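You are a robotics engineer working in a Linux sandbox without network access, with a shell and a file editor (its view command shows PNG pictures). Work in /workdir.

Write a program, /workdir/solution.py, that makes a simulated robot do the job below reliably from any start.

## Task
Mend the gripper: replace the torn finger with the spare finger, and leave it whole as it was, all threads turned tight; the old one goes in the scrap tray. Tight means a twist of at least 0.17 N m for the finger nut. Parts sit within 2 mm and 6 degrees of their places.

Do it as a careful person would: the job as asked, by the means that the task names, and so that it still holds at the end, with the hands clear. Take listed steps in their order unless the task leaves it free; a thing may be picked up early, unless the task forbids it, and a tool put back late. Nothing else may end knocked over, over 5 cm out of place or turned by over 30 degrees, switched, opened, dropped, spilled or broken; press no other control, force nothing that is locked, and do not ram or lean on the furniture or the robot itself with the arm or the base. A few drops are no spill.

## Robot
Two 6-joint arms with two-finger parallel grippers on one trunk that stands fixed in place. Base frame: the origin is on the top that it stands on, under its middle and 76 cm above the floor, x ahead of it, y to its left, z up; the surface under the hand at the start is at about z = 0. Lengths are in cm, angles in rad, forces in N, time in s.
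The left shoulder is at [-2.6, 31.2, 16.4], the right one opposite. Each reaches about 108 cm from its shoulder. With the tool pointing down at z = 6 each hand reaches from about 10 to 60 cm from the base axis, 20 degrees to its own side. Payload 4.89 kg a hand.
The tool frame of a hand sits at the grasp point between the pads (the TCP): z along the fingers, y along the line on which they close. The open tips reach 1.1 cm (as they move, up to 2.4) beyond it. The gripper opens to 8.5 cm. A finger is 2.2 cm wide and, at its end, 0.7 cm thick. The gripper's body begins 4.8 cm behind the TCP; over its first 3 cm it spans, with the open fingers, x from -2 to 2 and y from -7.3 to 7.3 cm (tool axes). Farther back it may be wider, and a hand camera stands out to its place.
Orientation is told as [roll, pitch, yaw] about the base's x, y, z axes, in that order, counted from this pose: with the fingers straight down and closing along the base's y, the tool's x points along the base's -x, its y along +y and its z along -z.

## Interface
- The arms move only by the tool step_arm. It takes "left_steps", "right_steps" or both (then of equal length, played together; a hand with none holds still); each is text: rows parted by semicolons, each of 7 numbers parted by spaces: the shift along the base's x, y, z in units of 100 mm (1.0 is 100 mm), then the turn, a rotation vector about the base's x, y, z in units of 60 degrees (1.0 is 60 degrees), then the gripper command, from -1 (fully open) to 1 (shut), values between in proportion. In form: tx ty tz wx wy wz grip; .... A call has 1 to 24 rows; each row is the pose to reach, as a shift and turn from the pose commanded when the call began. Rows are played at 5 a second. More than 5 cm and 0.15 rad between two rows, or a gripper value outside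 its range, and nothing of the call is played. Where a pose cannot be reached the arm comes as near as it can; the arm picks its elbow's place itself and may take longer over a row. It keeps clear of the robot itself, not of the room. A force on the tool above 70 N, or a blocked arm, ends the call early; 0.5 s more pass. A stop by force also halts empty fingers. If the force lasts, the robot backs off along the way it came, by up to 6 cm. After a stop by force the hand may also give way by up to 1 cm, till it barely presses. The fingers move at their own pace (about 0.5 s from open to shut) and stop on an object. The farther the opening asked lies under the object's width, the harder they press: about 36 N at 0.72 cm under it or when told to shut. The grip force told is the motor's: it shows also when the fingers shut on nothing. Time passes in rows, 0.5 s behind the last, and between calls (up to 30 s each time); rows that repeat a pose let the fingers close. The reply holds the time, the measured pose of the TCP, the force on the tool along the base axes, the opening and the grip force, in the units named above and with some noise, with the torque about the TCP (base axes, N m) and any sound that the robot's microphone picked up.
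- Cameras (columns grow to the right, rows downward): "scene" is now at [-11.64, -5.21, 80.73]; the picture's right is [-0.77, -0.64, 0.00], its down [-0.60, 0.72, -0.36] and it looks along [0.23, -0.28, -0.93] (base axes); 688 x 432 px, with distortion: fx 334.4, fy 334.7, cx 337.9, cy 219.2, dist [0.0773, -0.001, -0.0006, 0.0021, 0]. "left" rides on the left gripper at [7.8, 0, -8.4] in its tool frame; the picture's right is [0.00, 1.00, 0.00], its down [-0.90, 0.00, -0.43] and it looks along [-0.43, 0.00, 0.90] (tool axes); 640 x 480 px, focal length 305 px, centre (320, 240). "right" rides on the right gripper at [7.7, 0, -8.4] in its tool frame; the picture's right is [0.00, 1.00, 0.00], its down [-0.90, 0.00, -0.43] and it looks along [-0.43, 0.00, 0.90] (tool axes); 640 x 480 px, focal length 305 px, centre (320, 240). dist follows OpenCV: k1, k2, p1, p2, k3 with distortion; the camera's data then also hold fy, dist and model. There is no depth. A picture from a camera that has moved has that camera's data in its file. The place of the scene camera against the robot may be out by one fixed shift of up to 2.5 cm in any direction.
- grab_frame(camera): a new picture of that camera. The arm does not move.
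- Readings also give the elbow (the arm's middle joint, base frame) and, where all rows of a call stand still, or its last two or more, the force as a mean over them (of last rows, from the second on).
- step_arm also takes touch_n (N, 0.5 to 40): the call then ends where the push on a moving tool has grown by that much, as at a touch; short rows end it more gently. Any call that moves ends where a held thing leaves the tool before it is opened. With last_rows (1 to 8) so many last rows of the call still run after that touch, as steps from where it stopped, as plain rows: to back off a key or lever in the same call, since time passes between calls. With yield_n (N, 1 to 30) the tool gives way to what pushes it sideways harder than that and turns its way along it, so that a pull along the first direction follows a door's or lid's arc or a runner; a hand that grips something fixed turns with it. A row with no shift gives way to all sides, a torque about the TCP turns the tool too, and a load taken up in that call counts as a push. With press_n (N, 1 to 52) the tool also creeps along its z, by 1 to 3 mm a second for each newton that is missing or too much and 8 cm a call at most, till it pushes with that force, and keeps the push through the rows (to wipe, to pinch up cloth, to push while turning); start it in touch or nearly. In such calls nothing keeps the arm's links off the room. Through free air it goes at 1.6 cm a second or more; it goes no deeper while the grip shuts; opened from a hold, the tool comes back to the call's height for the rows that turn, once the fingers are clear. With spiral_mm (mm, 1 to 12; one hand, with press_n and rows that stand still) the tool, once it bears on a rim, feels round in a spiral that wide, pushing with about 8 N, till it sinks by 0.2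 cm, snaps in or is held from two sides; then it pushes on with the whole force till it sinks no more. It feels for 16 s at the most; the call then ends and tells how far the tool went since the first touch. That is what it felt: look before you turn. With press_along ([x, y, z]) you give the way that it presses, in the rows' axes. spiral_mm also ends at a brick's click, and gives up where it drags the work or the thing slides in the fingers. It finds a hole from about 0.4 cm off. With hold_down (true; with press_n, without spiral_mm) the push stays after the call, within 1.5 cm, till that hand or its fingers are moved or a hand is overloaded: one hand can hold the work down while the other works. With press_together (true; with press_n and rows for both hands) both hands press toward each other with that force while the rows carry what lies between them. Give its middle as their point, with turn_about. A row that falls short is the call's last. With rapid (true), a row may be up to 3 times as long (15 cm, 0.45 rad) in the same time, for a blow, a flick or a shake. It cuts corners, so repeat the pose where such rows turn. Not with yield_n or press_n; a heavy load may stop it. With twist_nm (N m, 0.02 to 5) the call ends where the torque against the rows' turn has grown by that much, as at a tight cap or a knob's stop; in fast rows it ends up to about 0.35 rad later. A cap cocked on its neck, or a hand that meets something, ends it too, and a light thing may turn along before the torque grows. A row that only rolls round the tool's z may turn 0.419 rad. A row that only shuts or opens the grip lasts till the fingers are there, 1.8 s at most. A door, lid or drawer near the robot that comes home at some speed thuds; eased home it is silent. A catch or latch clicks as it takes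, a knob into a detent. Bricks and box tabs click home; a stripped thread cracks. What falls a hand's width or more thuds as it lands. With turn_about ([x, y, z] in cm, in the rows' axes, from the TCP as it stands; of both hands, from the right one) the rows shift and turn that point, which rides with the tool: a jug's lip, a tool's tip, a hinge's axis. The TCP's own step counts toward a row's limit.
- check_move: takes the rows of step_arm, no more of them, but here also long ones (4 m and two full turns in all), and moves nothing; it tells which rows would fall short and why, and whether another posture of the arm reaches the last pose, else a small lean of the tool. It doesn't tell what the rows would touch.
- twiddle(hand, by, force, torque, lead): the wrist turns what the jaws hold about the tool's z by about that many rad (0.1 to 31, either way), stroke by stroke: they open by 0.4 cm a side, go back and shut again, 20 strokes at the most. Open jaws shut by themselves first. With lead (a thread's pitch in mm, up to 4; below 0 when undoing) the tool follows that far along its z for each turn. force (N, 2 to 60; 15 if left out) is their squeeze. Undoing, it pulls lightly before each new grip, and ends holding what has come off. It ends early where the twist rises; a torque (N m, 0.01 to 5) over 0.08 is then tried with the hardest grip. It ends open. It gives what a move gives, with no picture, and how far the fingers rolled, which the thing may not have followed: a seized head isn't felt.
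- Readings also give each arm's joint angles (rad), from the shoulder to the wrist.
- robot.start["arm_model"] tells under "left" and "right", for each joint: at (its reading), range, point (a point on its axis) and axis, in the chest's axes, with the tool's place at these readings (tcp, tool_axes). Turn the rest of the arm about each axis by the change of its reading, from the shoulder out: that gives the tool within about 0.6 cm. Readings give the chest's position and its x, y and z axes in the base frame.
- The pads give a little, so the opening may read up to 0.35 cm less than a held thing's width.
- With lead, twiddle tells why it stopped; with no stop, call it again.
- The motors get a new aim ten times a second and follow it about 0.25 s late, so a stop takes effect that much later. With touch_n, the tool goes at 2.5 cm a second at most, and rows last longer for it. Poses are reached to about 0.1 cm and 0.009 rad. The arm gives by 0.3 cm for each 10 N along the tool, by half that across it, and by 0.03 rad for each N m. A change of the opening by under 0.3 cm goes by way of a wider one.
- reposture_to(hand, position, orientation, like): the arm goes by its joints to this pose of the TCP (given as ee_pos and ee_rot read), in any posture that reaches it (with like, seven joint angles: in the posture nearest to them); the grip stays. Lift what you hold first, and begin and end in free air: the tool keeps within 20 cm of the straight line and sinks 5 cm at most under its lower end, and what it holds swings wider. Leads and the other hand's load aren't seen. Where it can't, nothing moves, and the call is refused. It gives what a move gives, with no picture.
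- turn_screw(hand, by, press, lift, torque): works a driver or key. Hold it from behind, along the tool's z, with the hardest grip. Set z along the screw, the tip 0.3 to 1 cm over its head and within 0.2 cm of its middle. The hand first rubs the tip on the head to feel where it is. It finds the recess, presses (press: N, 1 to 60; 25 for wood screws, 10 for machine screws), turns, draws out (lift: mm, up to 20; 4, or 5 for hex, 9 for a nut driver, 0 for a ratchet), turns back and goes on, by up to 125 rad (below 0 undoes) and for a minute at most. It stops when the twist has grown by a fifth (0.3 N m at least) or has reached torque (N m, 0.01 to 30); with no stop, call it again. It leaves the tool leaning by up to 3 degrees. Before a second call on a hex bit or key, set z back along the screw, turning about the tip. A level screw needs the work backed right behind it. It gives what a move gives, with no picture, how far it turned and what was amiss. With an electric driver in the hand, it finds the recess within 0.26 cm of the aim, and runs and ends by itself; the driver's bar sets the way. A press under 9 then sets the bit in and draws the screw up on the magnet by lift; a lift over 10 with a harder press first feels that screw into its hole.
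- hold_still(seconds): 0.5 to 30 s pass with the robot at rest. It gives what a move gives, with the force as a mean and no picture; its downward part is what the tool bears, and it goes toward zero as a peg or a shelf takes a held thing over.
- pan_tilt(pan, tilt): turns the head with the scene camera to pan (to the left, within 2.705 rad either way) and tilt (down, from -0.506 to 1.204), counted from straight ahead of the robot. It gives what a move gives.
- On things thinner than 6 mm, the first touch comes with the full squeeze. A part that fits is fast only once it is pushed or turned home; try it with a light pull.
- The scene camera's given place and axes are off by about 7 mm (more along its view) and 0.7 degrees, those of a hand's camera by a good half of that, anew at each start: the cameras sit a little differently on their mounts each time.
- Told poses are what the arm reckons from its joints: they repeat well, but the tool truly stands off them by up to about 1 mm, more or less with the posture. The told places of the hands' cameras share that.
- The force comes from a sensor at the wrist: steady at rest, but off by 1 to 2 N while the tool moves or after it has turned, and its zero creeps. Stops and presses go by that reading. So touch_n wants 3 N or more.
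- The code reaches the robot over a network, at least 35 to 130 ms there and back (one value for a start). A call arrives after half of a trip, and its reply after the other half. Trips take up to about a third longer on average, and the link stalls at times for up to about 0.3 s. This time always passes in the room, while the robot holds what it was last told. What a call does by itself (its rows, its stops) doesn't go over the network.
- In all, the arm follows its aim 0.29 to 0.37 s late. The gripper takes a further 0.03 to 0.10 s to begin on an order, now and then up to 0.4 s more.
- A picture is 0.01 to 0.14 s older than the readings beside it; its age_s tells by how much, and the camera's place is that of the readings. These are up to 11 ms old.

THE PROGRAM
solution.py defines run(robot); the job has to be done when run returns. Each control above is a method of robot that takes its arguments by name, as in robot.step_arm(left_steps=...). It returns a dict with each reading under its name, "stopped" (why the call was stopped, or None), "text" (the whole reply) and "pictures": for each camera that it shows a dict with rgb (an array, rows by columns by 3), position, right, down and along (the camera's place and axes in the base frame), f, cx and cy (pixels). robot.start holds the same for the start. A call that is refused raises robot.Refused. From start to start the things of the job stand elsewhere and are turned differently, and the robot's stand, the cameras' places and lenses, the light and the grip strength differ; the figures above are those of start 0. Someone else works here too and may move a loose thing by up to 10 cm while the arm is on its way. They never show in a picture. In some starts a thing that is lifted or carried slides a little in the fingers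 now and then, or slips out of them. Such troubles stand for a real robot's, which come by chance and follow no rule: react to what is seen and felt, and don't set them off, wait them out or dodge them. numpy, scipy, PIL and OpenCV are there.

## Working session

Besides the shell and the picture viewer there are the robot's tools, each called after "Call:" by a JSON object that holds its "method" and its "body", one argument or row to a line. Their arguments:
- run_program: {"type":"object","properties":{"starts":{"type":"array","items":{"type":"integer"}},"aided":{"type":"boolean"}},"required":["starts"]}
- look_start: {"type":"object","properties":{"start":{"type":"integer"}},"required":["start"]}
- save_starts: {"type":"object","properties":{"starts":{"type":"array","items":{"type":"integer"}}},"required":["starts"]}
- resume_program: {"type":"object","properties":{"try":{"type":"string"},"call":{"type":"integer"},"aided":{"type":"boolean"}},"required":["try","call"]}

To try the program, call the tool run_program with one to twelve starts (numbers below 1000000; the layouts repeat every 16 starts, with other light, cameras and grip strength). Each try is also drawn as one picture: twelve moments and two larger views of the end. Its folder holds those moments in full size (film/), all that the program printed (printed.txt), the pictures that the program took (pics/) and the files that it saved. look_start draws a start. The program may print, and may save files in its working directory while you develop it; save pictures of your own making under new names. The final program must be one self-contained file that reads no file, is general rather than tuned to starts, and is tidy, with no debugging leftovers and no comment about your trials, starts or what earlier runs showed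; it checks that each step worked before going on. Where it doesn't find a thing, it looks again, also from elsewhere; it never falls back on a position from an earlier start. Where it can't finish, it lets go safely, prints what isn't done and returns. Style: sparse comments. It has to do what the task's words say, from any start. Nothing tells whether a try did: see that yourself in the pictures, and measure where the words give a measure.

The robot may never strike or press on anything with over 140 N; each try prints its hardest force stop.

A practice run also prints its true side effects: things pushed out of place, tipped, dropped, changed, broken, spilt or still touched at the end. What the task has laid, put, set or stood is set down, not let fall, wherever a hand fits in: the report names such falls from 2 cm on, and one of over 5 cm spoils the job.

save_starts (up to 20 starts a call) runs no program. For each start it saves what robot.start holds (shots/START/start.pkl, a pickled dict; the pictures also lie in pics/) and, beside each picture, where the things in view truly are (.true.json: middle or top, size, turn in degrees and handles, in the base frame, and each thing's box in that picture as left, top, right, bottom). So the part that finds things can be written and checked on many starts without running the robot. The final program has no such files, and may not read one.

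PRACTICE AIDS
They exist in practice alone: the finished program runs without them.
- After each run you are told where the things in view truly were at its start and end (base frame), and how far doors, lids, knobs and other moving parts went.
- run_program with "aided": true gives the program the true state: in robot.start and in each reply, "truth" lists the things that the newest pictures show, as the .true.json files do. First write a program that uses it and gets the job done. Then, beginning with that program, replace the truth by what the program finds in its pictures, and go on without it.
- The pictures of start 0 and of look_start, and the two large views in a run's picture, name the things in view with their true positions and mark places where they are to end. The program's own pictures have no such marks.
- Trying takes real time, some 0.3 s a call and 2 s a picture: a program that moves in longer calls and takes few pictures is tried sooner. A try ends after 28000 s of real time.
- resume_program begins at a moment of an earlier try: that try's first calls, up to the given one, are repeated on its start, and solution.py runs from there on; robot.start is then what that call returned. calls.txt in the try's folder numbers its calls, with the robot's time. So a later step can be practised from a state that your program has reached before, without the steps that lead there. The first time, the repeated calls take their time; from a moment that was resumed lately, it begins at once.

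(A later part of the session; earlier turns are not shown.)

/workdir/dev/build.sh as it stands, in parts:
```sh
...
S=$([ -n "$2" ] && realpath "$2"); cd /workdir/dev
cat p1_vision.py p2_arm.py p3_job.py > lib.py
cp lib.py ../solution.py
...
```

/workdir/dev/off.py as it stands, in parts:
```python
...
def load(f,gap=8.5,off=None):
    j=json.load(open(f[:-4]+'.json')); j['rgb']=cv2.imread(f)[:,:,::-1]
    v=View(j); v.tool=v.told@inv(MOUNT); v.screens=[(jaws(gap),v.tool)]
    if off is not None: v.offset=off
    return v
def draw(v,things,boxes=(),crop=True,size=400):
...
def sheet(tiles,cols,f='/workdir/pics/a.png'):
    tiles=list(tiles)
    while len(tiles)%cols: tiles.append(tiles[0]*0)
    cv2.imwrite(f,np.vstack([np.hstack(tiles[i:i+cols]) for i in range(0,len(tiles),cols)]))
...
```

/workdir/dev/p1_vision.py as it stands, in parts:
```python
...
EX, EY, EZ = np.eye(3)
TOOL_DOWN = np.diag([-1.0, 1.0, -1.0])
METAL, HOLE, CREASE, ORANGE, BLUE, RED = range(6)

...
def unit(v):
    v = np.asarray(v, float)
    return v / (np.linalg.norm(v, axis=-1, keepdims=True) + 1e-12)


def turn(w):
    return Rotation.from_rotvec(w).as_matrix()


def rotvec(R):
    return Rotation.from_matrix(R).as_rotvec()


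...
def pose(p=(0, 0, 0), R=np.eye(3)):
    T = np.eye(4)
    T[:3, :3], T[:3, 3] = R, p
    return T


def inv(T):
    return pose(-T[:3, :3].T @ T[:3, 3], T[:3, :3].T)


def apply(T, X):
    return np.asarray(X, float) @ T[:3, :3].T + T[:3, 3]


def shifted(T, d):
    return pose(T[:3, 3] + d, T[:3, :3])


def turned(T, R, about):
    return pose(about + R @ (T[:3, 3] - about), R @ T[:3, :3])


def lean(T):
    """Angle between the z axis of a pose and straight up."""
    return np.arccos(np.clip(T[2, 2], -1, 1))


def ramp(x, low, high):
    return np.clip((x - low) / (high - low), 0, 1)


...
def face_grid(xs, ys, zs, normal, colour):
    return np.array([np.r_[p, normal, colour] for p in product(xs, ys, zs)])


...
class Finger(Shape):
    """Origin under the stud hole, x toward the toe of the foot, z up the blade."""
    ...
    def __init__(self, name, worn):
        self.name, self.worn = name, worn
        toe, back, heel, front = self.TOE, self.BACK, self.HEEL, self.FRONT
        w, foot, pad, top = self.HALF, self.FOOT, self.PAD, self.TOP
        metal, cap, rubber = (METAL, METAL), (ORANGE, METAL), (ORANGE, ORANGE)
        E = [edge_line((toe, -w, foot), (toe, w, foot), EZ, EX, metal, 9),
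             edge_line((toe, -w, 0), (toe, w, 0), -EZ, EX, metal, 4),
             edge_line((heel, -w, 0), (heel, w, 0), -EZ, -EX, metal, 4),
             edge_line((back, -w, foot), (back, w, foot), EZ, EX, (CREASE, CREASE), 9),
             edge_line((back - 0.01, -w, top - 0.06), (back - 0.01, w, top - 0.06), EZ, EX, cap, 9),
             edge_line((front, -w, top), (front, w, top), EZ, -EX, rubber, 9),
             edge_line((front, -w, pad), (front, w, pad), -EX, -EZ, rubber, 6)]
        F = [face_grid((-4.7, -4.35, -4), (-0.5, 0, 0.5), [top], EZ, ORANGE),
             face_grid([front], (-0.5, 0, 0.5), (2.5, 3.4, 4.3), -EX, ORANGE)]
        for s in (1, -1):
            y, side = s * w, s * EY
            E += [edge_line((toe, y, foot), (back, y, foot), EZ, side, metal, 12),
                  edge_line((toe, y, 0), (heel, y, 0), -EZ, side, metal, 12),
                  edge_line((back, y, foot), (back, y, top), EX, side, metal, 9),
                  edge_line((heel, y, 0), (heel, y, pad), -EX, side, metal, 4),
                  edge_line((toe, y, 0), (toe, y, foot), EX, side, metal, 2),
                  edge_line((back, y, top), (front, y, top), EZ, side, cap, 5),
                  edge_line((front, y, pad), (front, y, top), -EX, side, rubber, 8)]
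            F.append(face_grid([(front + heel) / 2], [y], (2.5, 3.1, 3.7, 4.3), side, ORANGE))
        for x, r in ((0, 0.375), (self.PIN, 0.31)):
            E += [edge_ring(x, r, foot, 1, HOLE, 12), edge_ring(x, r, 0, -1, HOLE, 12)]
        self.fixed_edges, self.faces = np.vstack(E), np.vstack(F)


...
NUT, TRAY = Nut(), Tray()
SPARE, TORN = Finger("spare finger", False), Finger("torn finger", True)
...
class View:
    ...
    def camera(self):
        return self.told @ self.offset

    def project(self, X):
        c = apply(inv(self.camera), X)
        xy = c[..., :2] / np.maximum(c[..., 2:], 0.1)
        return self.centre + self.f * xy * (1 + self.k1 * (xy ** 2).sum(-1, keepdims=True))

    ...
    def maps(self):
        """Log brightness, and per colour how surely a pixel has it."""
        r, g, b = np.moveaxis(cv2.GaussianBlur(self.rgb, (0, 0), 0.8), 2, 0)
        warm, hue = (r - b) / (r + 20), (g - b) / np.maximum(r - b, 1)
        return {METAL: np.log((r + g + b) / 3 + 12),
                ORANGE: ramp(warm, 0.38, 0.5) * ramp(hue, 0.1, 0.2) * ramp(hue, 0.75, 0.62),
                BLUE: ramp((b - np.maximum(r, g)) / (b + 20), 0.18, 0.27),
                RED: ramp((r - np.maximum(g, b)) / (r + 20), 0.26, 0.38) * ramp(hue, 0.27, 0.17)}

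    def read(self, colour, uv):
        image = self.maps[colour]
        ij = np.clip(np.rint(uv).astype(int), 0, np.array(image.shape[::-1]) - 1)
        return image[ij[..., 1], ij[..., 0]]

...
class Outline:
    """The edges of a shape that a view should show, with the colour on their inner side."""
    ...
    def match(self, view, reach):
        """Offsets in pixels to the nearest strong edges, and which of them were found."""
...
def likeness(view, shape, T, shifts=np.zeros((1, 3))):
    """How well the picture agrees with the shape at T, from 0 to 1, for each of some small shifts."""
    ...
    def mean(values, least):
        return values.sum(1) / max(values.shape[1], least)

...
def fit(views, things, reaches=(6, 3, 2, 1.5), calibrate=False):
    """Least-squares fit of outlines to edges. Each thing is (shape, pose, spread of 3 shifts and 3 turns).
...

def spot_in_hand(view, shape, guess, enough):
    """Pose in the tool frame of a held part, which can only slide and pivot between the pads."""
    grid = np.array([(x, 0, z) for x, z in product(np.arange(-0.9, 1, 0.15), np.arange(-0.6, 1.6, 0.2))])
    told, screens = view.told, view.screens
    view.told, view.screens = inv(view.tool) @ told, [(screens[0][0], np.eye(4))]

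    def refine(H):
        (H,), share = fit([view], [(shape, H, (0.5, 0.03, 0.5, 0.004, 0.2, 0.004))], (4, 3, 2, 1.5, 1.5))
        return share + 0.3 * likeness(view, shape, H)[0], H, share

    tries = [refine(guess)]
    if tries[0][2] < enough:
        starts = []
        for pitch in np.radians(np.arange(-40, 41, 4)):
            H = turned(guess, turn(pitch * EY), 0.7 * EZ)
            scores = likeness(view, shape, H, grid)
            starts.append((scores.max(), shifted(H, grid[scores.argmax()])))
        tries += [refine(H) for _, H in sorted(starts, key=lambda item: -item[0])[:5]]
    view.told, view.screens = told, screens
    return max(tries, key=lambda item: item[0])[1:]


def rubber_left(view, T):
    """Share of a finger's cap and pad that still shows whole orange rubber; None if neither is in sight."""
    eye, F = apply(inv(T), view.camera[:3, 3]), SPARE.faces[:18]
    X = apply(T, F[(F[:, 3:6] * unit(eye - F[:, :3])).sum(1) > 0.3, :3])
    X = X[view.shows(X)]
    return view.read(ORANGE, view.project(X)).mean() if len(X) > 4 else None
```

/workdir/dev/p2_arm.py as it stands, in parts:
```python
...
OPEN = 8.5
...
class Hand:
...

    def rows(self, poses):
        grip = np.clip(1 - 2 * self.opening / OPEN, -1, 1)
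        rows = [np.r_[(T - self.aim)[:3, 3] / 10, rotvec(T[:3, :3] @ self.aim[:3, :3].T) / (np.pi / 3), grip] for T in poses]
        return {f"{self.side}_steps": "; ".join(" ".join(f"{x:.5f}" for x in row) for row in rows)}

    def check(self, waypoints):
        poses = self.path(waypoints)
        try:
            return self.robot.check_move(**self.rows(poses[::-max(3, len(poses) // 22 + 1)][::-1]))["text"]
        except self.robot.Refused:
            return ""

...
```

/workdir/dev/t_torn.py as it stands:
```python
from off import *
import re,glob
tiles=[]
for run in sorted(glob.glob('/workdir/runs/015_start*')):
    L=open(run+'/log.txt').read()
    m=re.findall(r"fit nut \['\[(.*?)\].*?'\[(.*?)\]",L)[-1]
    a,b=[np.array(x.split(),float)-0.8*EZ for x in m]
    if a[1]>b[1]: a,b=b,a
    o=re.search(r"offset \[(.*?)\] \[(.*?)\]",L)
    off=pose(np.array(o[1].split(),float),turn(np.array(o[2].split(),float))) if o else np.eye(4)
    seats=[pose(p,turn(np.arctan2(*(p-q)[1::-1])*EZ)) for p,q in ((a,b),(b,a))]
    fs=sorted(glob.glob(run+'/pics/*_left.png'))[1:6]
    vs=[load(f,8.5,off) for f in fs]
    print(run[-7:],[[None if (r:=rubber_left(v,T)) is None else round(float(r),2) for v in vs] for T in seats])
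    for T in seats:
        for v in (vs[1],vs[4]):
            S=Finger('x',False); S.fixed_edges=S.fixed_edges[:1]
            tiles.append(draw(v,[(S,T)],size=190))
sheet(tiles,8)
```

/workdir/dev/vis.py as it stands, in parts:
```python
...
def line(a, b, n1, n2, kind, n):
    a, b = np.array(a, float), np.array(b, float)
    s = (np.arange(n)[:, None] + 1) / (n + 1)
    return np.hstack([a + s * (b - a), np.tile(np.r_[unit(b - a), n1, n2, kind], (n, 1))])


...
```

```bash
cd /workdir/dev; cp p1_vision.py p1_vision.bak15; cp p2_arm.py p2_arm.bak15; cp p3_job.py p3_job.bak15; python3 - <<'E'
import re
def sub(f,a,b):
    s=open(f).read(); assert s.count(a)==1,(f,a,s.count(a)); open(f,'w').write(s.replace(a,b))
# long rotation vectors for check_move
sub('p2_arm.py','''    def rows(self, poses):
        grip = np.clip(1 - 2 * self.opening / OPEN, -1, 1)
        rows = [np.r_[(T - self.aim)[:3, 3] / 10, rotvec(T[:3, :3] @ self.aim[:3, :3].T) / (np.pi / 3), grip] for T in poses]
        return''','''    def rows(self, poses, unwrap=False):
        grip, rows, last = np.clip(1 - 2 * self.opening / OPEN, -1, 1), [], np.zeros(3)
        for T in poses:
            w = rotvec(T[:3, :3] @ self.aim[:3, :3].T)
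            last = min(w, w - 2 * np.pi * unwrap * unit(w), key=lambda v: np.linalg.norm(v - last))
            rows.append(np.r_[(T - self.aim)[:3, 3] / 10, last / (np.pi / 3), grip])
        return''')
sub('p2_arm.py','''len(poses) // 22 + 1)][::-1]))''','''len(poses) // 22 + 1)][::-1], True))''')
# colours
sub('p1_vision.py','METAL, HOLE, CREASE, ORANGE, BLUE, RED = range(6)','METAL, HOLE, CREASE, ORANGE, BLUE, RED, RUBBER = range(7)')
sub('p1_vision.py','''        warm, hue = (r - b) / (r + 20), (g - b) / np.maximum(r - b, 1)
        return {METAL: np.log((r + g + b) / 3 + 12),
                ORANGE: ramp(warm, 0.38, 0.5) * ramp(hue, 0.1, 0.2) * ramp(hue, 0.75, 0.62),
                BLUE: ramp((b - np.maximum(r, g)) / (b + 20), 0.18, 0.27),
''','''        glare = ramp(np.maximum(r, b), 232, 252)    # a clipped channel makes a colour look paler
        warm, hue = (r - b) / (r + 20) + 0.12 * glare, (g - b) / np.maximum(r - b, 1)
        return {METAL: np.log((r + g + b) / 3 + 12),
                ORANGE: ramp(warm, 0.38, 0.5) * ramp(hue, 0.1, 0.2) * ramp(hue - 0.12 * glare, 0.75, 0.62),
                RUBBER: ramp(warm, 0.26, 0.34),
                BLUE: ramp((b - np.maximum(r, g)) / (b + 20) + 0.05 * glare, 0.18, 0.27),
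''')
sub('p1_vision.py','''that still shows whole orange rubber; None''','''that is still covered with rubber; None''')
sub('p1_vision.py','''view.read(ORANGE, view.project(X)).mean()''','''view.read(RUBBER, view.project(X)).mean()''')
E
OMP_NUM_THREADS=1 python3 t_torn.py; ls; 
```

```text
_start0 [[0.65, 0.6, 0.64, 0.7, 0.56], [1.0, 1.0, 1.0, 1.0, 1.0]]
start12 [[0.63, 0.67, 0.7, 0.72, 0.56], [1.0, 1.0, 1.0, 1.0, 1.0]]
_start2 [[0.71, 0.56, 0.56, 0.56, 0.56], [1.0, 1.0, 1.0, 1.0, 1.0]]
_start4 [[0.48, 0.43, 0.5, 0.56, 0.56], [1.0, 1.0, 1.0, 1.0, 1.0]]
_start5 [[0.44, 0.59, 0.28, 0.49, 0.5], [0.94, 0.67, 0.98, 0.89, 1.0]]
_start7 [[0.56, 0.56, 0.56, 0.56, 0.56], [1.0, 1.0, 1.0, 1.0, 1.0]]
base.py
build.sh
geo0.py
geo1.py
lib.py
mont.py
off.py
p1_vision.bak15
p1_vision.py
p2_arm.bak15
p2_arm.py
p3_job.bak15
p3_job.py
st.pkl
t1.py
t2.py
t3.py
t_hand.py
t_torn.py
t_torn2.py
tail.py
vis.py
```

```bash
cd /workdir/dev; python3 - <<'E'
def sub(f,a,b):
    s=open(f).read(); assert s.count(a)==1,(f,a,s.count(a)); open(f,'w').write(s.replace(a,b))
sub('p1_vision.py','''    """Share of a finger's cap and pad that is still covered with rubber; None if neither is in sight."""
    eye, F = apply(inv(T), view.camera[:3, 3]), SPARE.faces[:18]
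''','''    """Share of the middle of a finger's cap and pad that is still covered with rubber; None if neither is in sight."""
    eye, across = apply(inv(T), view.camera[:3, 3]), (-0.3, 0, 0.3)
    F = np.vstack([face_grid((-4.6, -4.35, -4.1), across, [Finger.TOP], EZ, RUBBER),
                   face_grid([Finger.FRONT], across, (3.0, 3.5, 4.0), -EX, RUBBER)])
''')
E
OMP_NUM_THREADS=1 python3 t_torn.py; cat t3.py | head -40
```

```text
_start0 [[0.52, 0.44, 0.44, 0.56, 0.44], [1.0, 1.0, 1.0, 1.0, 1.0]]
start12 [[0.54, 0.44, 0.44, 0.57, 0.4], [1.0, 1.0, 1.0, 1.0, 1.0]]
_start2 [[0.41, 0.29, 0.33, 0.38, 0.22], [1.0, 1.0, 1.0, 1.0, 1.0]]
_start4 [[0.26, 0.2, 0.22, 0.25, 0.22], [1.0, 1.0, 1.0, 1.0, 1.0]]
_start5 [[0.54, 0.84, 0.53, 0.74, 0.33], [1.0, 0.98, 1.0, 1.0, 1.0]]
_start7 [[0.38, 0.24, 0.32, 0.31, 0.22], [1.0, 1.0, 1.0, 1.0, 1.0]]
from off import *
off=pose([.175,.147,.522],turn([-.001,-.005,.003]))
tiles=[]
for f,g in (('009_start1/pics/059',3.9),('009_start1/pics/012',8.5),('009_start1/pics/019',8.5)):
    v=load('/workdir/runs/'+f+'_left.png',g,off)
    m=(v.maps[RED]>.5).astype(np.uint8); c=max(cv2.findContours(m,cv2.RETR_EXTERNAL,cv2.CHAIN_APPROX_NONE)[0],key=cv2.contourArea)[:,0]
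    P=np.array([v.on_plane(p,2.8)[:2] for p in c],np.float32); print(cv2.minAreaRect(P))
    T=pose([12.8,7.5,0],turn(EZ*np.pi/2)); print(likeness(v,TRAY,T)); (T2,),sh=fit([v],[(TRAY,T,FLAT)]); print(desc(TRAY,T2),sh,likeness(v,TRAY,T2))
    tiles.append(draw(v,[(TRAY,T)],size=450))
sheet(tiles,3)
```

```bash
cd /workdir/dev; python3 - <<'E'
s=open('p1_vision.py').read()
a=s.index('def spot_in_hand'); b=s.index('def rubber_left')
s=s[:a]+'''def spot_in_hand(view, shape, guess, search):
    """Pose in the tool frame of a held part, which can only slide and pivot between the pads."""
    told, screens = view.told, view.screens
    view.told, view.screens = inv(view.tool) @ told, [(screens[0][0], np.eye(4))]
    starts = []
    if search:
        grids = [np.array(list(product(np.arange(-0.9, 1, 0.1), [0], z + np.arange(5) * 0.12))) for z in (-0.8, -0.2, 0.4, 1)]
        for pitch, grid in product(np.radians(np.arange(-42, 43, 3)), grids):
            H = turned(guess, turn(pitch * EY), 0.7 * EZ)
            scores = likeness(view, shape, H, grid)
            starts.append((scores.max(), shifted(H, grid[scores.argmax()])))
    tries = []
    for H in [guess] + [H for _, H in sorted(starts, key=lambda item: -item[0])[:16]]:
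        (H,), share = fit([view], [(shape, H, (0.5, 0.03, 0.5, 0.004, 0.2, 0.004))], (4, 3, 2, 1.5, 1.5))
        tries.append((share + 0.3 * likeness(view, shape, H)[0] + 0.07 * (not tries), H, share))
    view.told, view.screens = told, screens
    return max(tries, key=lambda item: item[0])[1:]


'''+s[b:]
open('p1_vision.py','w').write(s)
E
cat > logs.py <<'E'
from off import *
import re,glob
def frames(run):
    """(file, truth so far, gap, following lines) per picture"""
    L=open(run+'/log.txt').read().splitlines(); fs=sorted(glob.glob(run+'/pics/*_left.png'))[1:]
    o=re.search(r"offset \[(.*?)\] \[(.*?)\]",'\n'.join(L))
    off=pose(np.array(o[1].split(),float),turn(np.array(o[2].split(),float))) if o else np.eye(4)
    truth={}; gap=8.5; out=[]; k=0
    for i,l in enumerate(L):
        if m:=re.search(r' l \[.*gap ([\d.]+)',l): gap=float(m[1])
        if re.match(r'\[\d+\] pic',l):
            for m in re.finditer(r'(\w+) \[(.*?)\] (\S+) (\d+)',l[6:]): truth[m[1]]=(np.array(m[2].split(','),float),float(m[3]),int(m[4]))
            j=i+1
            while j<len(L) and not L[j].startswith('['): j+=1
            if k<len(fs): out.append(dict(f=fs[k],truth=dict(truth),gap=gap,lines=L[i+1:j],off=off,n=l.split()[0]))
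            k+=1
    return out
E
cat > t_hand.py <<'E'
from logs import *
def hd(H): return f"{H[:3,3].round(2)} p {np.degrees(np.arctan2(H[0,2],-H[2,2])):.1f}"
for run in sys.argv[1:]:
  for fr in frames(run):
    m=[re.search(r'spot_in_hand.*?\[(.*?)\] pitch (\S+) share (\S+) guess \[(.*?)\] pitch (\S+)',l) for l in fr['lines']]
    m=[x for x in m if x]
    if not m: continue
    m=m[0]; p=np.array(m[4].split(),float); a=np.radians(float(m[5]))
    if abs(fr['gap']-1.8)<.1 and p[0]>3: shape,name=(SPARE,'spare') if np.linalg.norm(fr['truth']['spare'][0][:2]-load(fr['f']).tool[:2,3])<4 else (TORN,'torn')
    elif abs(fr['gap']-2.27)<.1 and abs(p[0])<.5: shape,name=NUT,'nut'
    else: continue
    g=pose(p,turn(-a*EY)@np.diag([1.,-1,-1]))
    v=load(fr['f'],round(fr['gap'],1),fr['off']); t=time.process_time()
    H,s=spot_in_hand(v,shape,g,True); T=v.tool@H; tr=fr['truth'][name]
    print(run[-3:],fr['n'],name,'old',m[1],m[2],m[3],'| new',hd(H),f'{s:.2f} err',(apply(T,shape.middle)-tr[0]).round(2),f'lean {np.degrees(lean(T)):.0f}/{tr[2]} {time.process_time()-t:.1f}s')
E
OMP_NUM_THREADS=1 python3 t_hand.py ../runs/015_start{0,2,4}
```

```text
rt0 [27] nut old -0.128  0.009  3.64  -2.0 0.89 | new [-0.24  0.01  3.59] p -1.9 0.87 err [-0.02  0.15 -0.21] lean 2/0 0.4s
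rt0 [32] nut old -0.212  0.048  3.731 -2.7 0.87 | new [-0.33  0.05  3.7 ] p -2.7 0.90 err [ 0.01  0.32 -0.49] lean 4/1 0.4s
rt0 [43] nut old -0.065  0.026  3.628 -4.7 0.82 | new [-0.19  0.02  3.61] p -4.8 0.83 err [ 0.14 -0.11 -0.34] lean 4/1 0.4s
rt0 [53] nut old -0.049  0.017  3.566 -2.9 0.88 | new [-0.17  0.01  3.54] p -3.1 0.84 err [ 0.07 -0.1  -0.31] lean 0/3 0.4s
rt0 [67] torn old 4.214 0.014 4.509 0.7 0.59 | new [4.1  0.01 4.47] p 0.8 0.59 err [-0.03  0.12 -0.07] lean 1/1 0.4s
rt0 [85] spare old 4.175 0.007 4.569 0.4 0.87 | new [4.07 0.01 4.52] p 0.5 0.87 err [ 0.11  0.08 -0.16] lean 1/0 0.4s
rt0 [88] spare old 4.254 0.015 4.523 -1.3 0.56 | new [4.16 0.02 4.49] p -2.4 0.59 err [ 0.    0.14 -0.3 ] lean 2/0 0.4s
rt0 [93] spare old 4.268 0.028 4.422 0.6 0.69 | new [4.19 0.03 4.5 ] p -4.2 0.66 err [ 0.    0.22 -0.33] lean 2/2 0.4s
rt0 [106] spare old 4.254 0.014 4.462 -0.0 0.61 | new [4.14 0.02 4.42] p 0.1 0.59 err [-0.03  0.05 -0.07] lean 2/2 0.4s
rt0 [120] nut old -0.024 -0.004  3.607 -2.3 0.79 | new [-0.14  0.    3.56] p -2.3 0.79 err [-0.01  0.12 -0.13] lean 2/0 0.4s
rt0 [123] nut old -0.192  0.018  3.761 -1.0 0.89 | new [-0.3   0.02  3.7 ] p -0.7 0.88 err [-0.04  0.22 -0.28] lean 1/0 0.4s
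rt2 [26] nut old -0.166  0.007  3.587 -2.2 0.73 | new [-0.18 -0.    3.59] p -2.2 0.73 err [ 0.06  0.11 -0.15] lean 2/0 0.4s
rt2 [31] nut old -0.208  0.012  3.66  -1.7 0.77 | new [-0.22  0.    3.66] p -1.7 0.77 err [ 0.09  0.19 -0.28] lean 2/0 0.4s
rt2 [63] nut old -0.147  0.024  3.599 -1.4 0.77 | new [-0.16  0.02  3.6 ] p -1.3 0.77 err [ 0.12  0.11 -0.15] lean 1/1 0.4s
rt2 [77] torn old 4.255 0.014 4.454 1.3 0.59 | new [4.24 0.01 4.46] p 1.3 0.61 err [ 0.03 -0.02  0.07] lean 1/0 0.4s
rt2 [116] spare old 4.187 0.008 4.411 1.3 0.75 | new [ 4.17 -0.    4.43] p 1.2 0.74 err [-0.02 -0.03  0.06] lean 1/1 0.4s
rt2 [119] spare old 4.185 0.012 4.437 1.1 0.74 | new [4.17 0.01 4.44] p 1.1 0.74 err [-0.02 -0.12  0.04] lean 1/1 0.4s
rt2 [125] spare old 4.182 0.007 4.438 1.2 0.77 | new [ 4.18 -0.    4.44] p 1.1 0.77 err [ 0.05 -0.02  0.03] lean 1/0 0.4s
rt2 [127] spare old 4.195 0.01  4.413 1.0 0.82 | new [4.19 0.   4.42] p 1.1 0.82 err [ 0.04 -0.03  0.08] lean 1/0 0.4s
rt2 [244] nut old -0.023 -0.016  3.465 -1.5 0.72 | new [-0.03 -0.02  3.46] p -1.4 0.75 err [ 0.1  -0.07 -0.05] lean 2/0 0.4s
rt2 [250] nut old -0.126  0.008  3.56  -1.1 0.94 | new [-0.13 -0.    3.56] p -1.1 0.96 err [ 0.08  0.16 -0.13] lean 1/0 0.4s
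rt4 [27] nut old -0.097  0.045  3.727 -2.2 0.77 | new [-0.12  0.04  3.73] p -2.2 0.77 err [-0.05  0.33 -0.26] lean 2/0 0.4s
rt4 [32] nut old -0.266  0.051  3.7   -0.7 0.71 | new [-0.31  0.05  3.74] p -1.0 0.75 err [-0.03  0.4  -0.39] lean 1/2 0.4s
rt4 [47] nut old -0.224  0.043  3.711 -1.8 0.73 | new [-0.42  0.04  4.14] p -8.5 0.82 err [ 0.28 -0.52 -0.75] lean 10/0 0.4s
rt4 [61] torn old 4.333 0.007 4.479 0.6 0.57 | new [ 5.03 -0.01  2.  ] p -24.7 0.59 err [-0.06  0.33  1.32] lean 25/0 0.4s
rt4 [79] spare old 4.191 0.022 4.593 0.6 0.74 | new [4.17 0.02 4.6 ] p 0.6 0.80 err [ 0.03  0.16 -0.13] lean 1/1 0.4s
rt4 [82] spare old  4.308 -0.003  4.536 -2.0 0.56 | new [3.95 0.   5.43] p 5.2 0.70 err [-0.08  0.09 -0.1 ] lean 6/5 0.4s
rt4 [92] spare old  4.638 -0.007  3.931 -7.9 0.69 | new [4.26 0.01 4.99] p -0.2 0.75 err [-0.1   0.2   0.01] lean 2/2 0.4s
rt4 [96] spare old  4.688 -0.022  3.865 -7.6 0.66 | new [ 4.66 -0.02  3.9 ] p -7.3 0.66 err [ 0.04 -0.07  0.71] lean 1/7 0.4s
rt4 [99] spare old  4.701 -0.005  4.197 -9.6 0.72 | new [ 4.68 -0.    4.2 ] p -9.5 0.70 err [-0.01  0.14 -0.09] lean 1/2 0.4s
rt4 [103] spare old  4.725 -0.014  4.148 -9.5 0.79 | new [ 4.7  -0.01  4.15] p -9.4 0.79 err [-0.04  0.16 -0.02] lean 1/0 0.4s
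rt4 [106] spare old 4.711 0.005 4.164 -9.6 0.77 | new [4.69 0.01 4.17] p -9.6 0.75 err [-0.01  0.16 -0.04] lean 1/1 0.4s
rt4 [111] spare old 4.726 0.001 4.138 -9.6 0.85 | new [4.7  0.   4.14] p -9.5 0.87 err [-0.07  0.12  0.  ] lean 1/0 0.4s
```

```bash
cd /workdir/dev; cat > t_hand2.py <<'E'
from logs import *
def hd(H): return f"{H[[0,2],3].round(2)} p {np.degrees(np.arctan2(H[0,2],-H[2,2])):.1f}"
def groups(v,shape,H):
    l=Outline(v,shape,H); off,found=l.match(v,1.5); ok=found&(np.abs(off)<1.2); P=l.points
    if shape is NUT: G={'top':P[:,2]>3.19,'neck':abs(P[:,2]-2.2)<.01,'end':P[:,2]<.06}; G['side']=~(G['top']|G['neck']|G['end'])
    else:
        mid=abs(P[:,1])<.89
        G={'toe':mid&(P[:,0]>.89),'h1':(l.colour==HOLE)&(P[:,0]>-1),'h2':(l.colour==HOLE)&(P[:,0]<-1),'cr':l.colour==CREASE,'capb':mid&(abs(P[:,0]+3.71)<.005),'capf':mid&(P[:,0]<-5),'side':~mid&l.sure}
    return ' '.join(f"{k} {ok[g].mean():.1f}/{np.median(off[g]):+.1f}" if g.any() else f"{k} -" for k,g in G.items())
tiles=[]
for run,ns in (('0',('[85]','[88]','[93]')),('4',('[27]','[47]','[82]','[96]'))):
  for fr in frames('../runs/015_start'+run):
    if fr['n'] not in ns: continue
    shape,name=(SPARE,'spare') if fr['gap']<2 else (NUT,'nut')
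    guess=pose([4.2,0.01,4.5] if shape is SPARE else [-.1,0.02,3.6],np.diag([1.,-1,-1]))
    v=load(fr['f'],round(fr['gap'],1),fr['off']); tool=v.tool
    v.told=inv(v.tool)@v.told; v.screens=[(v.screens[0][0],np.eye(4))]
    starts=[]
    grids = [np.array(list(product(np.arange(-0.9, 1, 0.1), [0], z + np.arange(5) * 0.12))) for z in (-0.8, -0.2, 0.4, 1)]
    for pitch, grid in product(np.radians(np.arange(-42, 43, 3)), grids):
        H = turned(guess, turn(pitch * EY), 0.7 * EZ); s = likeness(v, shape, H, grid); starts.append((s.max(), shifted(H, grid[s.argmax()])))
    tries=[]
    for H in [guess]+[H for _,H in sorted(starts,key=lambda i:-i[0])[:30]]:
        (H,),share=fit([v],[(shape,H,(0.5,0.03,0.5,0.004,0.2,0.004))],(4,3,2,1.5,1.5))
        if all(np.linalg.norm((H-G)[:3,3])>.15 for _,_,G in tries): tries.append((share,likeness(v,shape,H)[0],H))
    print(run,fr['n'],name,fr['truth'][name])
    for sh,lk,H in tries[:1]+sorted(tries[1:],key=lambda t:-t[0])[:2]:
        print(f"   {hd(H)} sh {sh:.2f} lk {lk:.2f} dz {(apply(tool@H,shape.middle)-fr['truth'][name][0])[2]:.2f} lean {np.degrees(lean(tool@H)):.0f}",groups(v,shape,H))
    if fr['n'] in('[88]','[96]','[27]','[47]'): tiles.append(draw(v,[(shape,tries[0][2])],size=390))
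sheet(tiles,4)
E
OMP_NUM_THREADS=1 python3 t_hand2.py
```

```text
0 [85] spare (array([  2.6, -27.1,   2.4]), -158.0, 0)
   [4.06 4.54] p 0.4 sh 0.87 lk 0.46 dz -0.18 lean 1 toe 1.0/+0.6 h1 0.8/-0.3 h2 0.9/-0.2 cr 1.0/-0.1 capb 1.0/+0.3 capf 1.0/+0.4 side 0.6/-0.1
   [4.53 4.03] p -1.6 sh 0.61 lk 0.48 dz 0.26 lean 1 toe 0.0/-0.1 h1 0.3/-0.0 h2 0.1/-1.4 cr 0.7/-0.2 capb 1.0/+0.1 capf 1.0/+0.3 side 1.0/-0.2
   [4.97 3.55] p -4.1 sh 0.57 lk 0.47 dz 0.64 lean 4 toe 0.0/-0.0 h1 0.2/-0.3 h2 0.1/+0.3 cr 0.6/-0.3 capb 1.0/+0.2 capf 1.0/+0.3 side 0.9/-0.9
0 [88] spare (array([ 14. , -20. ,  12.1]), -90.0, 0)
   [4.15 4.5 ] p -2.2 sh 0.59 lk 0.38 dz -0.30 lean 2 toe 1.0/-0.4 h1 0.7/+0.3 h2 1.0/+0.5 cr 0.1/-3.7 capb 1.0/-0.1 capf 0.0/-6.8 side 0.7/-0.1
   [0.8  5.93] p 32.3 sh 0.51 lk 0.45 dz -0.92 lean 32 toe 0.0/-0.1 h1 0.8/-0.0 h2 0.0/-0.2 cr 0.0/+0.8 capb 1.0/-0.1 capf 0.9/-0.1 side 0.4/+0.0
   [4.58 3.98] p -2.6 sh 0.48 lk 0.41 dz 0.20 lean 3 toe 0.0/-0.5 h1 0.2/-0.1 h2 0.2/-0.5 cr 0.8/+0.1 capb 1.0/+0.2 capf 0.1/-0.4 side 0.9/+0.0
0 [93] spare (array([ 14. , -20.1,  10.2]), -90.0, 2)
   [4.14 4.4 ] p 0.5 sh 0.59 lk 0.42 dz -0.07 lean 2 toe 1.0/+0.1 h1 0.8/+0.5 h2 0.7/+0.4 cr 0.3/+0.9 capb 1.0/+0.0 capf 0.9/-0.0 side 0.5/-0.3
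   [3.96 4.65] p 0.2 sh 0.59 lk 0.39 dz -0.31 lean 2 toe 0.3/+0.6 h1 0.6/-0.4 h2 0.6/-0.9 cr 0.3/+0.0 capb 1.0/+0.1 capf 0.6/+0.0 side 0.9/-0.3
   [4.29 4.25] p -0.2 sh 0.59 lk 0.42 dz 0.06 lean 2 toe 0.7/-0.7 h1 0.7/-0.2 h2 0.7/+0.0 cr 0.0/-2.5 capb 1.0/+0.0 capf 0.9/-0.1 side 1.0/+0.0
4 [27] nut (array([ 14. , -22.1,   9. ]), -90.0, 0)
   [-0.13  3.74] p -2.3 sh 0.77 lk 0.89 dz -0.27 lean 2 top 1.0/-0.2 neck 0.9/+0.2 end 1.0/+0.1 side 0.4/-1.1
   [-1.88  2.37] p 46.9 sh 0.82 lk 0.73 dz 0.60 lean 47 top 0.8/-0.0 neck 0.0/-2.7 end - side 1.0/+0.1
   [-0.26  4.06] p -7.1 sh 0.82 lk 0.74 dz -0.59 lean 7 top 1.0/-0.0 neck 0.0/-1.1 end 1.0/+0.2 side 0.8/-0.1
4 [47] nut (array([  8.4, -28.4,   4.6]), -68.0, 0)
   [-0.23  3.69] p -1.5 sh 0.73 lk 0.90 dz -0.27 lean 3 top 0.9/-0.1 neck 0.8/+0.1 end 1.0/+0.0 side 0.4/-0.8
   [-0.4   4.08] p -7.4 sh 0.76 lk 0.81 dz -0.68 lean 9 top 1.0/-0.0 neck 0.1/-1.3 end 1.0/+0.0 side 0.6/+0.2
   [-1.05  2.92] p 27.1 sh 0.62 lk 0.76 dz 0.32 lean 26 top 0.6/+0.1 neck 0.3/-0.5 end - side 0.5/-0.8
4 [82] spare (array([ 14. , -19.9,  11.3]), -90.0, 5)
   [4.41 4.22] p -4.1 sh 0.51 lk 0.27 dz 0.78 lean 4 toe 0.6/-0.4 h1 0.8/+0.6 h2 0.8/+0.0 cr 1.0/+0.0 capb 0.0/+0.6 capf 0.0/-0.9 side 0.5/+0.5
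   [3.95 5.43] p 5.3 sh 0.74 lk 0.39 dz -0.10 lean 6 toe 1.0/+0.6 h1 0.9/-0.1 h2 0.9/-0.2 cr 1.0/+0.1 capb 1.0/-0.0 capf 0.1/-1.3 side 0.5/+0.4
   [3.94 5.73] p 0.7 sh 0.57 lk 0.42 dz -0.55 lean 1 toe 1.0/-0.1 h1 0.9/-0.2 h2 0.6/+0.2 cr 0.6/-1.1 capb 1.0/-0.0 capf 0.0/-2.0 side 0.7/-0.2
4 [96] spare (array([ 13.8, -19.7,  11.4]), -90.0, 7)
   [4.45 4.2 ] p -2.8 sh 0.30 lk 0.25 dz 0.60 lean 6 toe 0.9/+0.9 h1 0.7/-0.1 h2 0.4/-0.1 cr 0.0/-0.4 capb 0.0/-1.4 capf 0.2/-2.6 side 0.7/+0.2
   [4.28 4.95] p -0.1 sh 0.67 lk 0.39 dz -0.04 lean 8 toe 1.0/+1.0 h1 0.9/-0.0 h2 0.9/+0.0 cr 1.0/-0.1 capb 1.0/-0.0 capf 0.0/-1.1 side 0.5/-1.1
   [4.41 4.73] p 0.7 sh 0.61 lk 0.40 dz 0.18 lean 9 toe 0.7/-0.4 h1 0.5/-0.4 h2 1.0/+0.3 cr 1.0/-0.1 capb 1.0/+0.0 capf 0.0/-2.6 side 0.5/-0.2
```

View /workdir/pics/a.png

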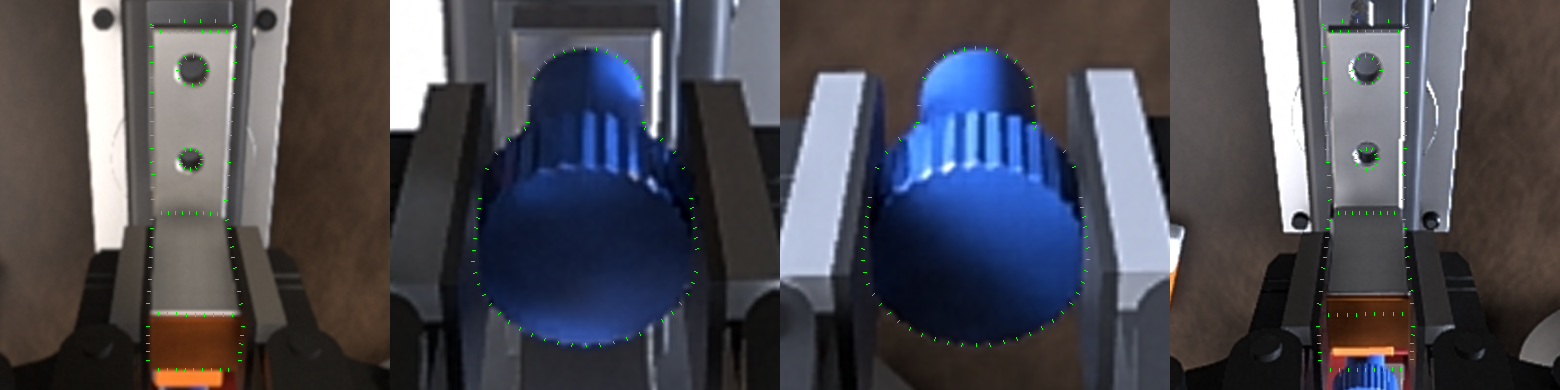

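```bash
cd /workdir/dev; python3 - <<'E'
def sub(f,a,b):
    s=open(f).read(); assert s.count(a)==1,(f,a,s.count(a)); open(f,'w').write(s.replace(a,b))
sub('p1_vision.py','EZ, EX, cap, 9),','EZ, EX, cap, 18),')
sub('p1_vision.py','EZ, -EX, rubber, 9),','EZ, -EX, rubber, 5),')
s=open('p1_vision.py').read()
a=s.index('def spot_in_hand'); b=s.index('def rubber_left')
s=s[:a]+'''def spot_in_hand(view, shape, guess, search):
    """Merit and pose in the tool frame of a held part, which can only slide and pivot between the pads.

    With search, the guess itself is kept unless another pose fits clearly better.
    """
    told, screens = view.told, view.screens
    view.told, view.screens = inv(view.tool) @ told, [(screens[0][0], np.eye(4))]

    def refine(H, spread=(0.5, 0.03, 0.5, 0.004, 0.2, 0.004), reaches=(4, 3, 2, 1.5, 1.5)):
        (H,), share = fit([view], [(shape, H, spread)], reaches)
        return share + (0.8 if shape is NUT else 0.2) * likeness(view, shape, H)[0], H

    best = refine(guess)
    if search:
        starts = []
        grids = [np.array(list(product(np.arange(-0.9, 1, 0.1), [0], z + np.arange(5) * 0.12))) for z in (-0.8, -0.2, 0.4, 1)]
        for pitch, grid in product(np.radians(np.arange(-42, 43, 3)), grids):
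            H = turned(guess, turn(pitch * EY), 0.7 * EZ)
            scores = likeness(view, shape, H, grid)
            starts.append((scores.max(), shifted(H, grid[scores.argmax()])))
        best = max([best] + [refine(H) for _, H in sorted(starts, key=first_item, reverse=True)[:30]], key=first_item)
        merit = refine(guess, [1e-4] * 6, (2, 1.5))[0]
        print(f'[still {merit:.2f} best {best[0]:.2f}]', end=' ')
        if merit > best[0] - 0.15:
            best = merit, guess
    view.told, view.screens = told, screens
    return best


'''+s[b:]
s=s.replace('''def ramp(x, low, high):''','''def first_item(pair):
    return pair[0]


def ramp(x, low, high):''')
open('p1_vision.py','w').write(s)
E
cat > t_hand.py <<'E'
from logs import *
def hd(H): return f"{H[:3,3].round(2)} p {np.degrees(np.arctan2(H[0,2],-H[2,2])):.1f}"
for run in sys.argv[1:]:
  ref=None
  for fr in frames(run):
    m=[re.search(r'spot_in_hand.*?\[(.*?)\] pitch (\S+) \w+ (\S+) guess \[(.*?)\] pitch (\S+)',l) for l in fr['lines']]
    m=[x for x in m if x]
    if not m: continue
    m=m[0]; p=np.array(m[4].split(),float); a=np.radians(float(m[5])); later=any('check_load' in l for l in fr['lines'])
    if abs(fr['gap']-1.8)<.1 and p[0]>3: shape,name=(SPARE,'spare') if np.linalg.norm(fr['truth']['spare'][0][:2]-load(fr['f']).tool[:2,3])<4 else (TORN,'torn')
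    elif abs(fr['gap']-2.27)<.1 and abs(p[0])<.5: shape,name=NUT,'nut'
    else: continue
    g=ref if later else pose(p,turn(-a*EY)@np.diag([1.,-1,-1]))
    v=load(fr['f'],round(fr['gap'],1),fr['off']); t=time.process_time()
    s,H=spot_in_hand(v,shape,g,later); T=v.tool@H; tr=fr['truth'][name]; ref=H
    print(run[-3:],fr['n'],name,'same' if H is g else hd(H),f'{s:.2f} err',(apply(T,shape.middle)-tr[0]).round(2),f'lean {np.degrees(lean(T)):.0f}/{tr[2]} {time.process_time()-t:.1f}s')
E
OMP_NUM_THREADS=1 python3 t_hand.py ../runs/015_start{0,2,4,7,12}
```

```text
rt0 [27] nut [-0.24  0.01  3.59] p -1.9 1.62 err [-0.02  0.15 -0.21] lean 2/0 0.0s
[still 1.26 best 1.67] rt0 [32] nut [-0.35  0.05  3.74] p -3.3 1.67 err [ 0.01  0.35 -0.54] lean 4/1 0.6s
[still 1.28 best 1.54] rt0 [43] nut [-0.15  0.02  3.51] p -3.4 1.54 err [ 0.08 -0.05 -0.25] lean 2/1 0.6s
[still 1.53 best 1.64] rt0 [53] nut same 1.53 err [ 0.06 -0.09 -0.28] lean 0/3 0.6s
rt0 [67] torn [4.1  0.01 4.47] p 0.8 0.64 err [-0.03  0.12 -0.06] lean 1/1 0.0s
rt0 [85] spare [4.06 0.01 4.54] p 0.5 0.97 err [ 0.12  0.08 -0.18] lean 1/0 0.0s
[still 0.74 best 0.74] rt0 [88] spare same 0.74 err [ 0.01  0.12 -0.24] lean 1/0 0.6s
[still 0.76 best 0.83] rt0 [93] spare same 0.76 err [ 0.01  0.16 -0.2 ] lean 2/2 0.6s
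[still 0.80 best 0.77] rt0 [106] spare same 0.80 err [-0.02  0.11 -0.17] lean 2/2 0.6s
rt0 [120] nut [-0.14  0.    3.56] p -2.3 1.52 err [-0.01  0.12 -0.13] lean 2/0 0.0s
[still 1.36 best 1.67] rt0 [123] nut [-0.32  0.03  3.74] p -1.0 1.67 err [-0.04  0.25 -0.32] lean 1/0 0.5s
rt2 [26] nut [-0.18 -0.    3.59] p -2.2 1.48 err [ 0.06  0.11 -0.15] lean 2/0 0.0s
[still 1.40 best 1.57] rt2 [31] nut [-0.24  0.    3.69] p -1.9 1.57 err [ 0.1   0.22 -0.31] lean 3/0 0.5s
[still 1.37 best 1.50] rt2 [63] nut same 1.37 err [ 0.2   0.17 -0.25] lean 2/1 0.5s
rt2 [77] torn [4.24 0.01 4.46] p 1.3 0.68 err [ 0.03 -0.02  0.07] lean 1/0 0.0s
rt2 [116] spare [ 4.17 -0.    4.43] p 1.2 0.87 err [-0.02 -0.02  0.06] lean 1/1 0.0s
[still 0.88 best 0.91] rt2 [119] spare same 0.88 err [-0.02 -0.12  0.06] lean 1/1 0.6s
[still 0.88 best 0.92] rt2 [125] spare same 0.88 err [ 0.05 -0.02  0.04] lean 1/0 0.6s
[still 0.91 best 0.94] rt2 [127] spare same 0.91 err [ 0.04 -0.02  0.07] lean 1/0 0.6s
rt2 [244] nut [-0.03 -0.02  3.46] p -1.4 1.39 err [ 0.1  -0.07 -0.05] lean 2/0 0.0s
[still 1.50 best 1.73] rt2 [250] nut [-0.15 -0.    3.58] p -1.3 1.73 err [ 0.09  0.18 -0.16] lean 2/0 0.5s
rt4 [27] nut [-0.12  0.04  3.73] p -2.2 1.49 err [-0.05  0.33 -0.26] lean 2/0 0.0s
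[still 0.69 best 1.46] rt4 [32] nut [-0.3   0.04  3.71] p -0.7 1.46 err [-0.01  0.38 -0.36] lean 1/2 0.5s
[still 1.38 best 1.47] rt4 [47] nut same 1.38 err [ 0.15 -0.21 -0.29] lean 2/0 0.5s
rt4 [61] torn [4.31 0.   4.49] p 0.6 0.65 err [-0.07  0.21 -0.06] lean 1/0 0.0s
rt4 [79] spare [4.16 0.02 4.61] p 0.8 0.92 err [ 0.03  0.16 -0.14] lean 1/1 0.0s
[still 0.25 best 0.86] rt4 [82] spare [3.94 0.01 5.45] p 5.2 0.86 err [-0.1   0.1  -0.12] lean 6/5 0.6s
[still 0.29 best 0.93] rt4 [92] spare [4.25 0.02 5.01] p -0.2 0.93 err [-0.12  0.21 -0.01] lean 2/2 0.6s
[still 0.83 best 0.90] rt4 [96] spare same 0.83 err [-0.03  0.18 -0.09] lean 8/7 0.6s
[still 0.24 best 0.58] rt4 [99] spare [1.22 0.02 6.45] p 25.0 0.58 err [-0.07  2.17 -1.04] lean 33/2 0.6s
[still 0.55 best 0.87] rt4 [103] spare [4.69 0.02 4.19] p -9.4 0.87 err [-0.1   0.18 -0.06] lean 1/0 0.6s
[still 0.84 best 0.84] rt4 [106] spare same 0.84 err [-0.05  0.16 -0.05] lean 1/1 0.6s
[still 0.91 best 0.94] rt4 [111] spare same 0.91 err [-0.12  0.14 -0.03] lean 1/0 0.6s
rt7 [27] nut [-0.12  0.01  3.55] p -1.9 1.50 err [-0.01  0.17 -0.13] lean 2/0 0.0s
[still 1.57 best 1.70] rt7 [32] nut same 1.57 err [ 0.04  0.17 -0.16] lean 2/1 0.5s
[still 1.48 best 1.65] rt7 [37] nut [-0.15  0.03  3.58] p -3.2 1.65 err [ 0.01  0.18 -0.13] lean 2/0 0.5s
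rt7 [51] torn [ 4.3  -0.    4.42] p 1.3 0.64 err [-0.07  0.06  0.08] lean 1/0 0.0s
rt7 [90] spare [ 4.25 -0.01  4.43] p 1.3 0.92 err [-0.02  0.1   0.07] lean 1/1 0.0s
[still 0.89 best 0.94] rt7 [233] spare same 0.89 err [-0.01  0.07 -0.  ] lean 1/0 0.6s
t12 [26] nut [-0.15 -0.03  3.57] p -2.6 1.57 err [ 0.07  0.13 -0.17] lean 3/0 0.0s
[still 1.13 best 1.57] t12 [31] nut [-0.2  -0.06  3.73] p -4.2 1.57 err [ 0.14  0.29 -0.3 ] lean 4/1 0.6s
[still 1.55 best 1.60] t12 [36] nut same 1.55 err [ 0.08  0.26 -0.25] lean 3/1 0.6s
t12 [50] torn [4.21 0.02 4.48] p 0.9 0.58 err [0.07 0.01 0.01] lean 1/0 0.0s
```

```bash
cd /workdir/dev; python3 - <<'E'
def sub(f,a,b):
    s=open(f).read(); assert s.count(a)==1,(f,a,s.count(a)); open(f,'w').write(s.replace(a,b))
sub('p1_vision.py','''            scores = likeness(view, shape, H, grid)
            starts''','''            line = Outline(view, shape, H)
            uv = view.project(apply(H, line.points) + grid[:, None])
            steps = np.abs(view.read(METAL, uv - 1.5 * line.normal) - view.read(METAL, uv + 1.5 * line.normal))
            scores = ramp(steps, 0, 0.25).sum(1) / max(len(line.points), 60) + 0.4 * likeness(view, shape, H, grid)
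            starts''')
sub('p1_vision.py','''        print(f'[still {merit:.2f} best {best[0]:.2f}]', end=' ')
        if merit > best[0] - 0.15:
''','''        # Depth is seen poorly, so only a shift that shows in the picture counts.
        now, before = (view.project(apply(H, shape.solid.skin)) for H in (best[1], guess))
        print(f'[still {merit:.2f} best {best[0]:.2f} px {np.linalg.norm(now - before, axis=1).mean():.1f}]', end=' ')
        if merit > best[0] - 0.15 or np.linalg.norm(now - before, axis=1).mean() < 1.5:
''')
E
OMP_NUM_THREADS=1 python3 t_hand.py ../runs/015_start{0,2,4,7,12} | grep still
```

```text
[still 1.26 best 1.67 px 1.3] rt0 [32] nut same 1.26 err [ 0.02  0.2  -0.38] lean 3/1 0.7s
[still 1.43 best 1.56 px 0.6] rt0 [43] nut same 1.43 err [ 0.11 -0.1  -0.32] lean 1/1 0.7s
[still 1.62 best 1.64 px 0.4] rt0 [53] nut same 1.62 err [ 0.09 -0.14 -0.36] lean 1/3 0.7s
[still 0.74 best 0.80 px 3.7] rt0 [88] spare same 0.74 err [ 0.01  0.12 -0.24] lean 1/0 0.8s
[still 0.76 best 0.86 px 3.0] rt0 [93] spare same 0.76 err [ 0.01  0.16 -0.2 ] lean 2/2 0.8s
[still 0.80 best 0.81 px 4.0] rt0 [106] spare same 0.80 err [-0.02  0.11 -0.17] lean 2/2 0.8s
[still 1.36 best 1.67 px 0.8] rt0 [123] nut same 1.36 err [-0.02  0.1  -0.14] lean 2/0 0.7s
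[still 1.40 best 1.57 px 0.6] rt2 [31] nut same 1.40 err [ 0.09  0.17 -0.21] lean 3/0 0.7s
[still 1.23 best 1.50 px 1.1] rt2 [63] nut same 1.23 err [ 0.16  0.13 -0.14] lean 2/1 0.7s
[still 0.88 best 0.94 px 0.4] rt2 [119] spare same 0.88 err [-0.02 -0.12  0.06] lean 1/1 0.8s
[still 0.88 best 0.92 px 0.3] rt2 [125] spare same 0.88 err [ 0.05 -0.02  0.04] lean 1/0 0.9s
[still 0.91 best 0.95 px 0.2] rt2 [127] spare same 0.91 err [ 0.04 -0.02  0.07] lean 1/0 0.8s
[still 1.50 best 1.73 px 0.6] rt2 [250] nut same 1.50 err [ 0.11  0.06 -0.04] lean 2/0 0.7s
[still 0.69 best 1.46 px 2.7] rt4 [32] nut [-0.3   0.04  3.71] p -0.7 1.46 err [-0.01  0.38 -0.36] lean 1/2 0.7s
[still 1.38 best 1.47 px 0.5] rt4 [47] nut same 1.38 err [ 0.15 -0.21 -0.29] lean 2/0 0.7s
[still 0.25 best 0.91 px 6.2] rt4 [82] spare [3.96 0.01 5.41] p 5.3 0.91 err [-0.1   0.08 -0.08] lean 6/5 0.7s
[still 0.20 best 0.93 px 2.6] rt4 [92] spare [4.24 0.02 5.03] p -0.3 0.93 err [-0.12  0.23 -0.04] lean 2/2 0.8s
[still 0.81 best 0.90 px 0.2] rt4 [96] spare same 0.81 err [-0.03  0.19 -0.12] lean 8/7 0.8s
[still 0.24 best 0.86 px 4.1] rt4 [99] spare [4.67 0.02 4.21] p -9.7 0.86 err [-0.05  0.15 -0.1 ] lean 2/2 0.8s
[still 0.85 best 0.87 px 0.2] rt4 [103] spare same 0.85 err [-0.09  0.21 -0.08] lean 1/0 0.8s
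[still 0.81 best 0.84 px 0.2] rt4 [106] spare same 0.81 err [-0.05  0.19 -0.08] lean 1/1 0.8s
[still 0.91 best 0.94 px 0.2] rt4 [111] spare same 0.91 err [-0.11  0.17 -0.06] lean 1/0 0.8s
[still 1.57 best 1.71 px 1.1] rt7 [32] nut same 1.57 err [ 0.04  0.17 -0.16] lean 2/1 0.7s
[still 1.48 best 1.65 px 1.0] rt7 [37] nut same 1.48 err [ 0.    0.11 -0.1 ] lean 1/0 0.7s
[still 0.89 best 0.97 px 0.2] rt7 [233] spare same 0.89 err [-0.01  0.07 -0.  ] lean 1/0 0.8s
[still 1.13 best 1.56 px 1.1] t12 [31] nut same 1.13 err [ 0.09  0.2  -0.13] lean 3/1 0.7s
[still 1.11 best 1.60 px 1.4] t12 [36] nut same 1.11 err [ 0.05  0.16 -0.08] lean 1/1 0.7s
```

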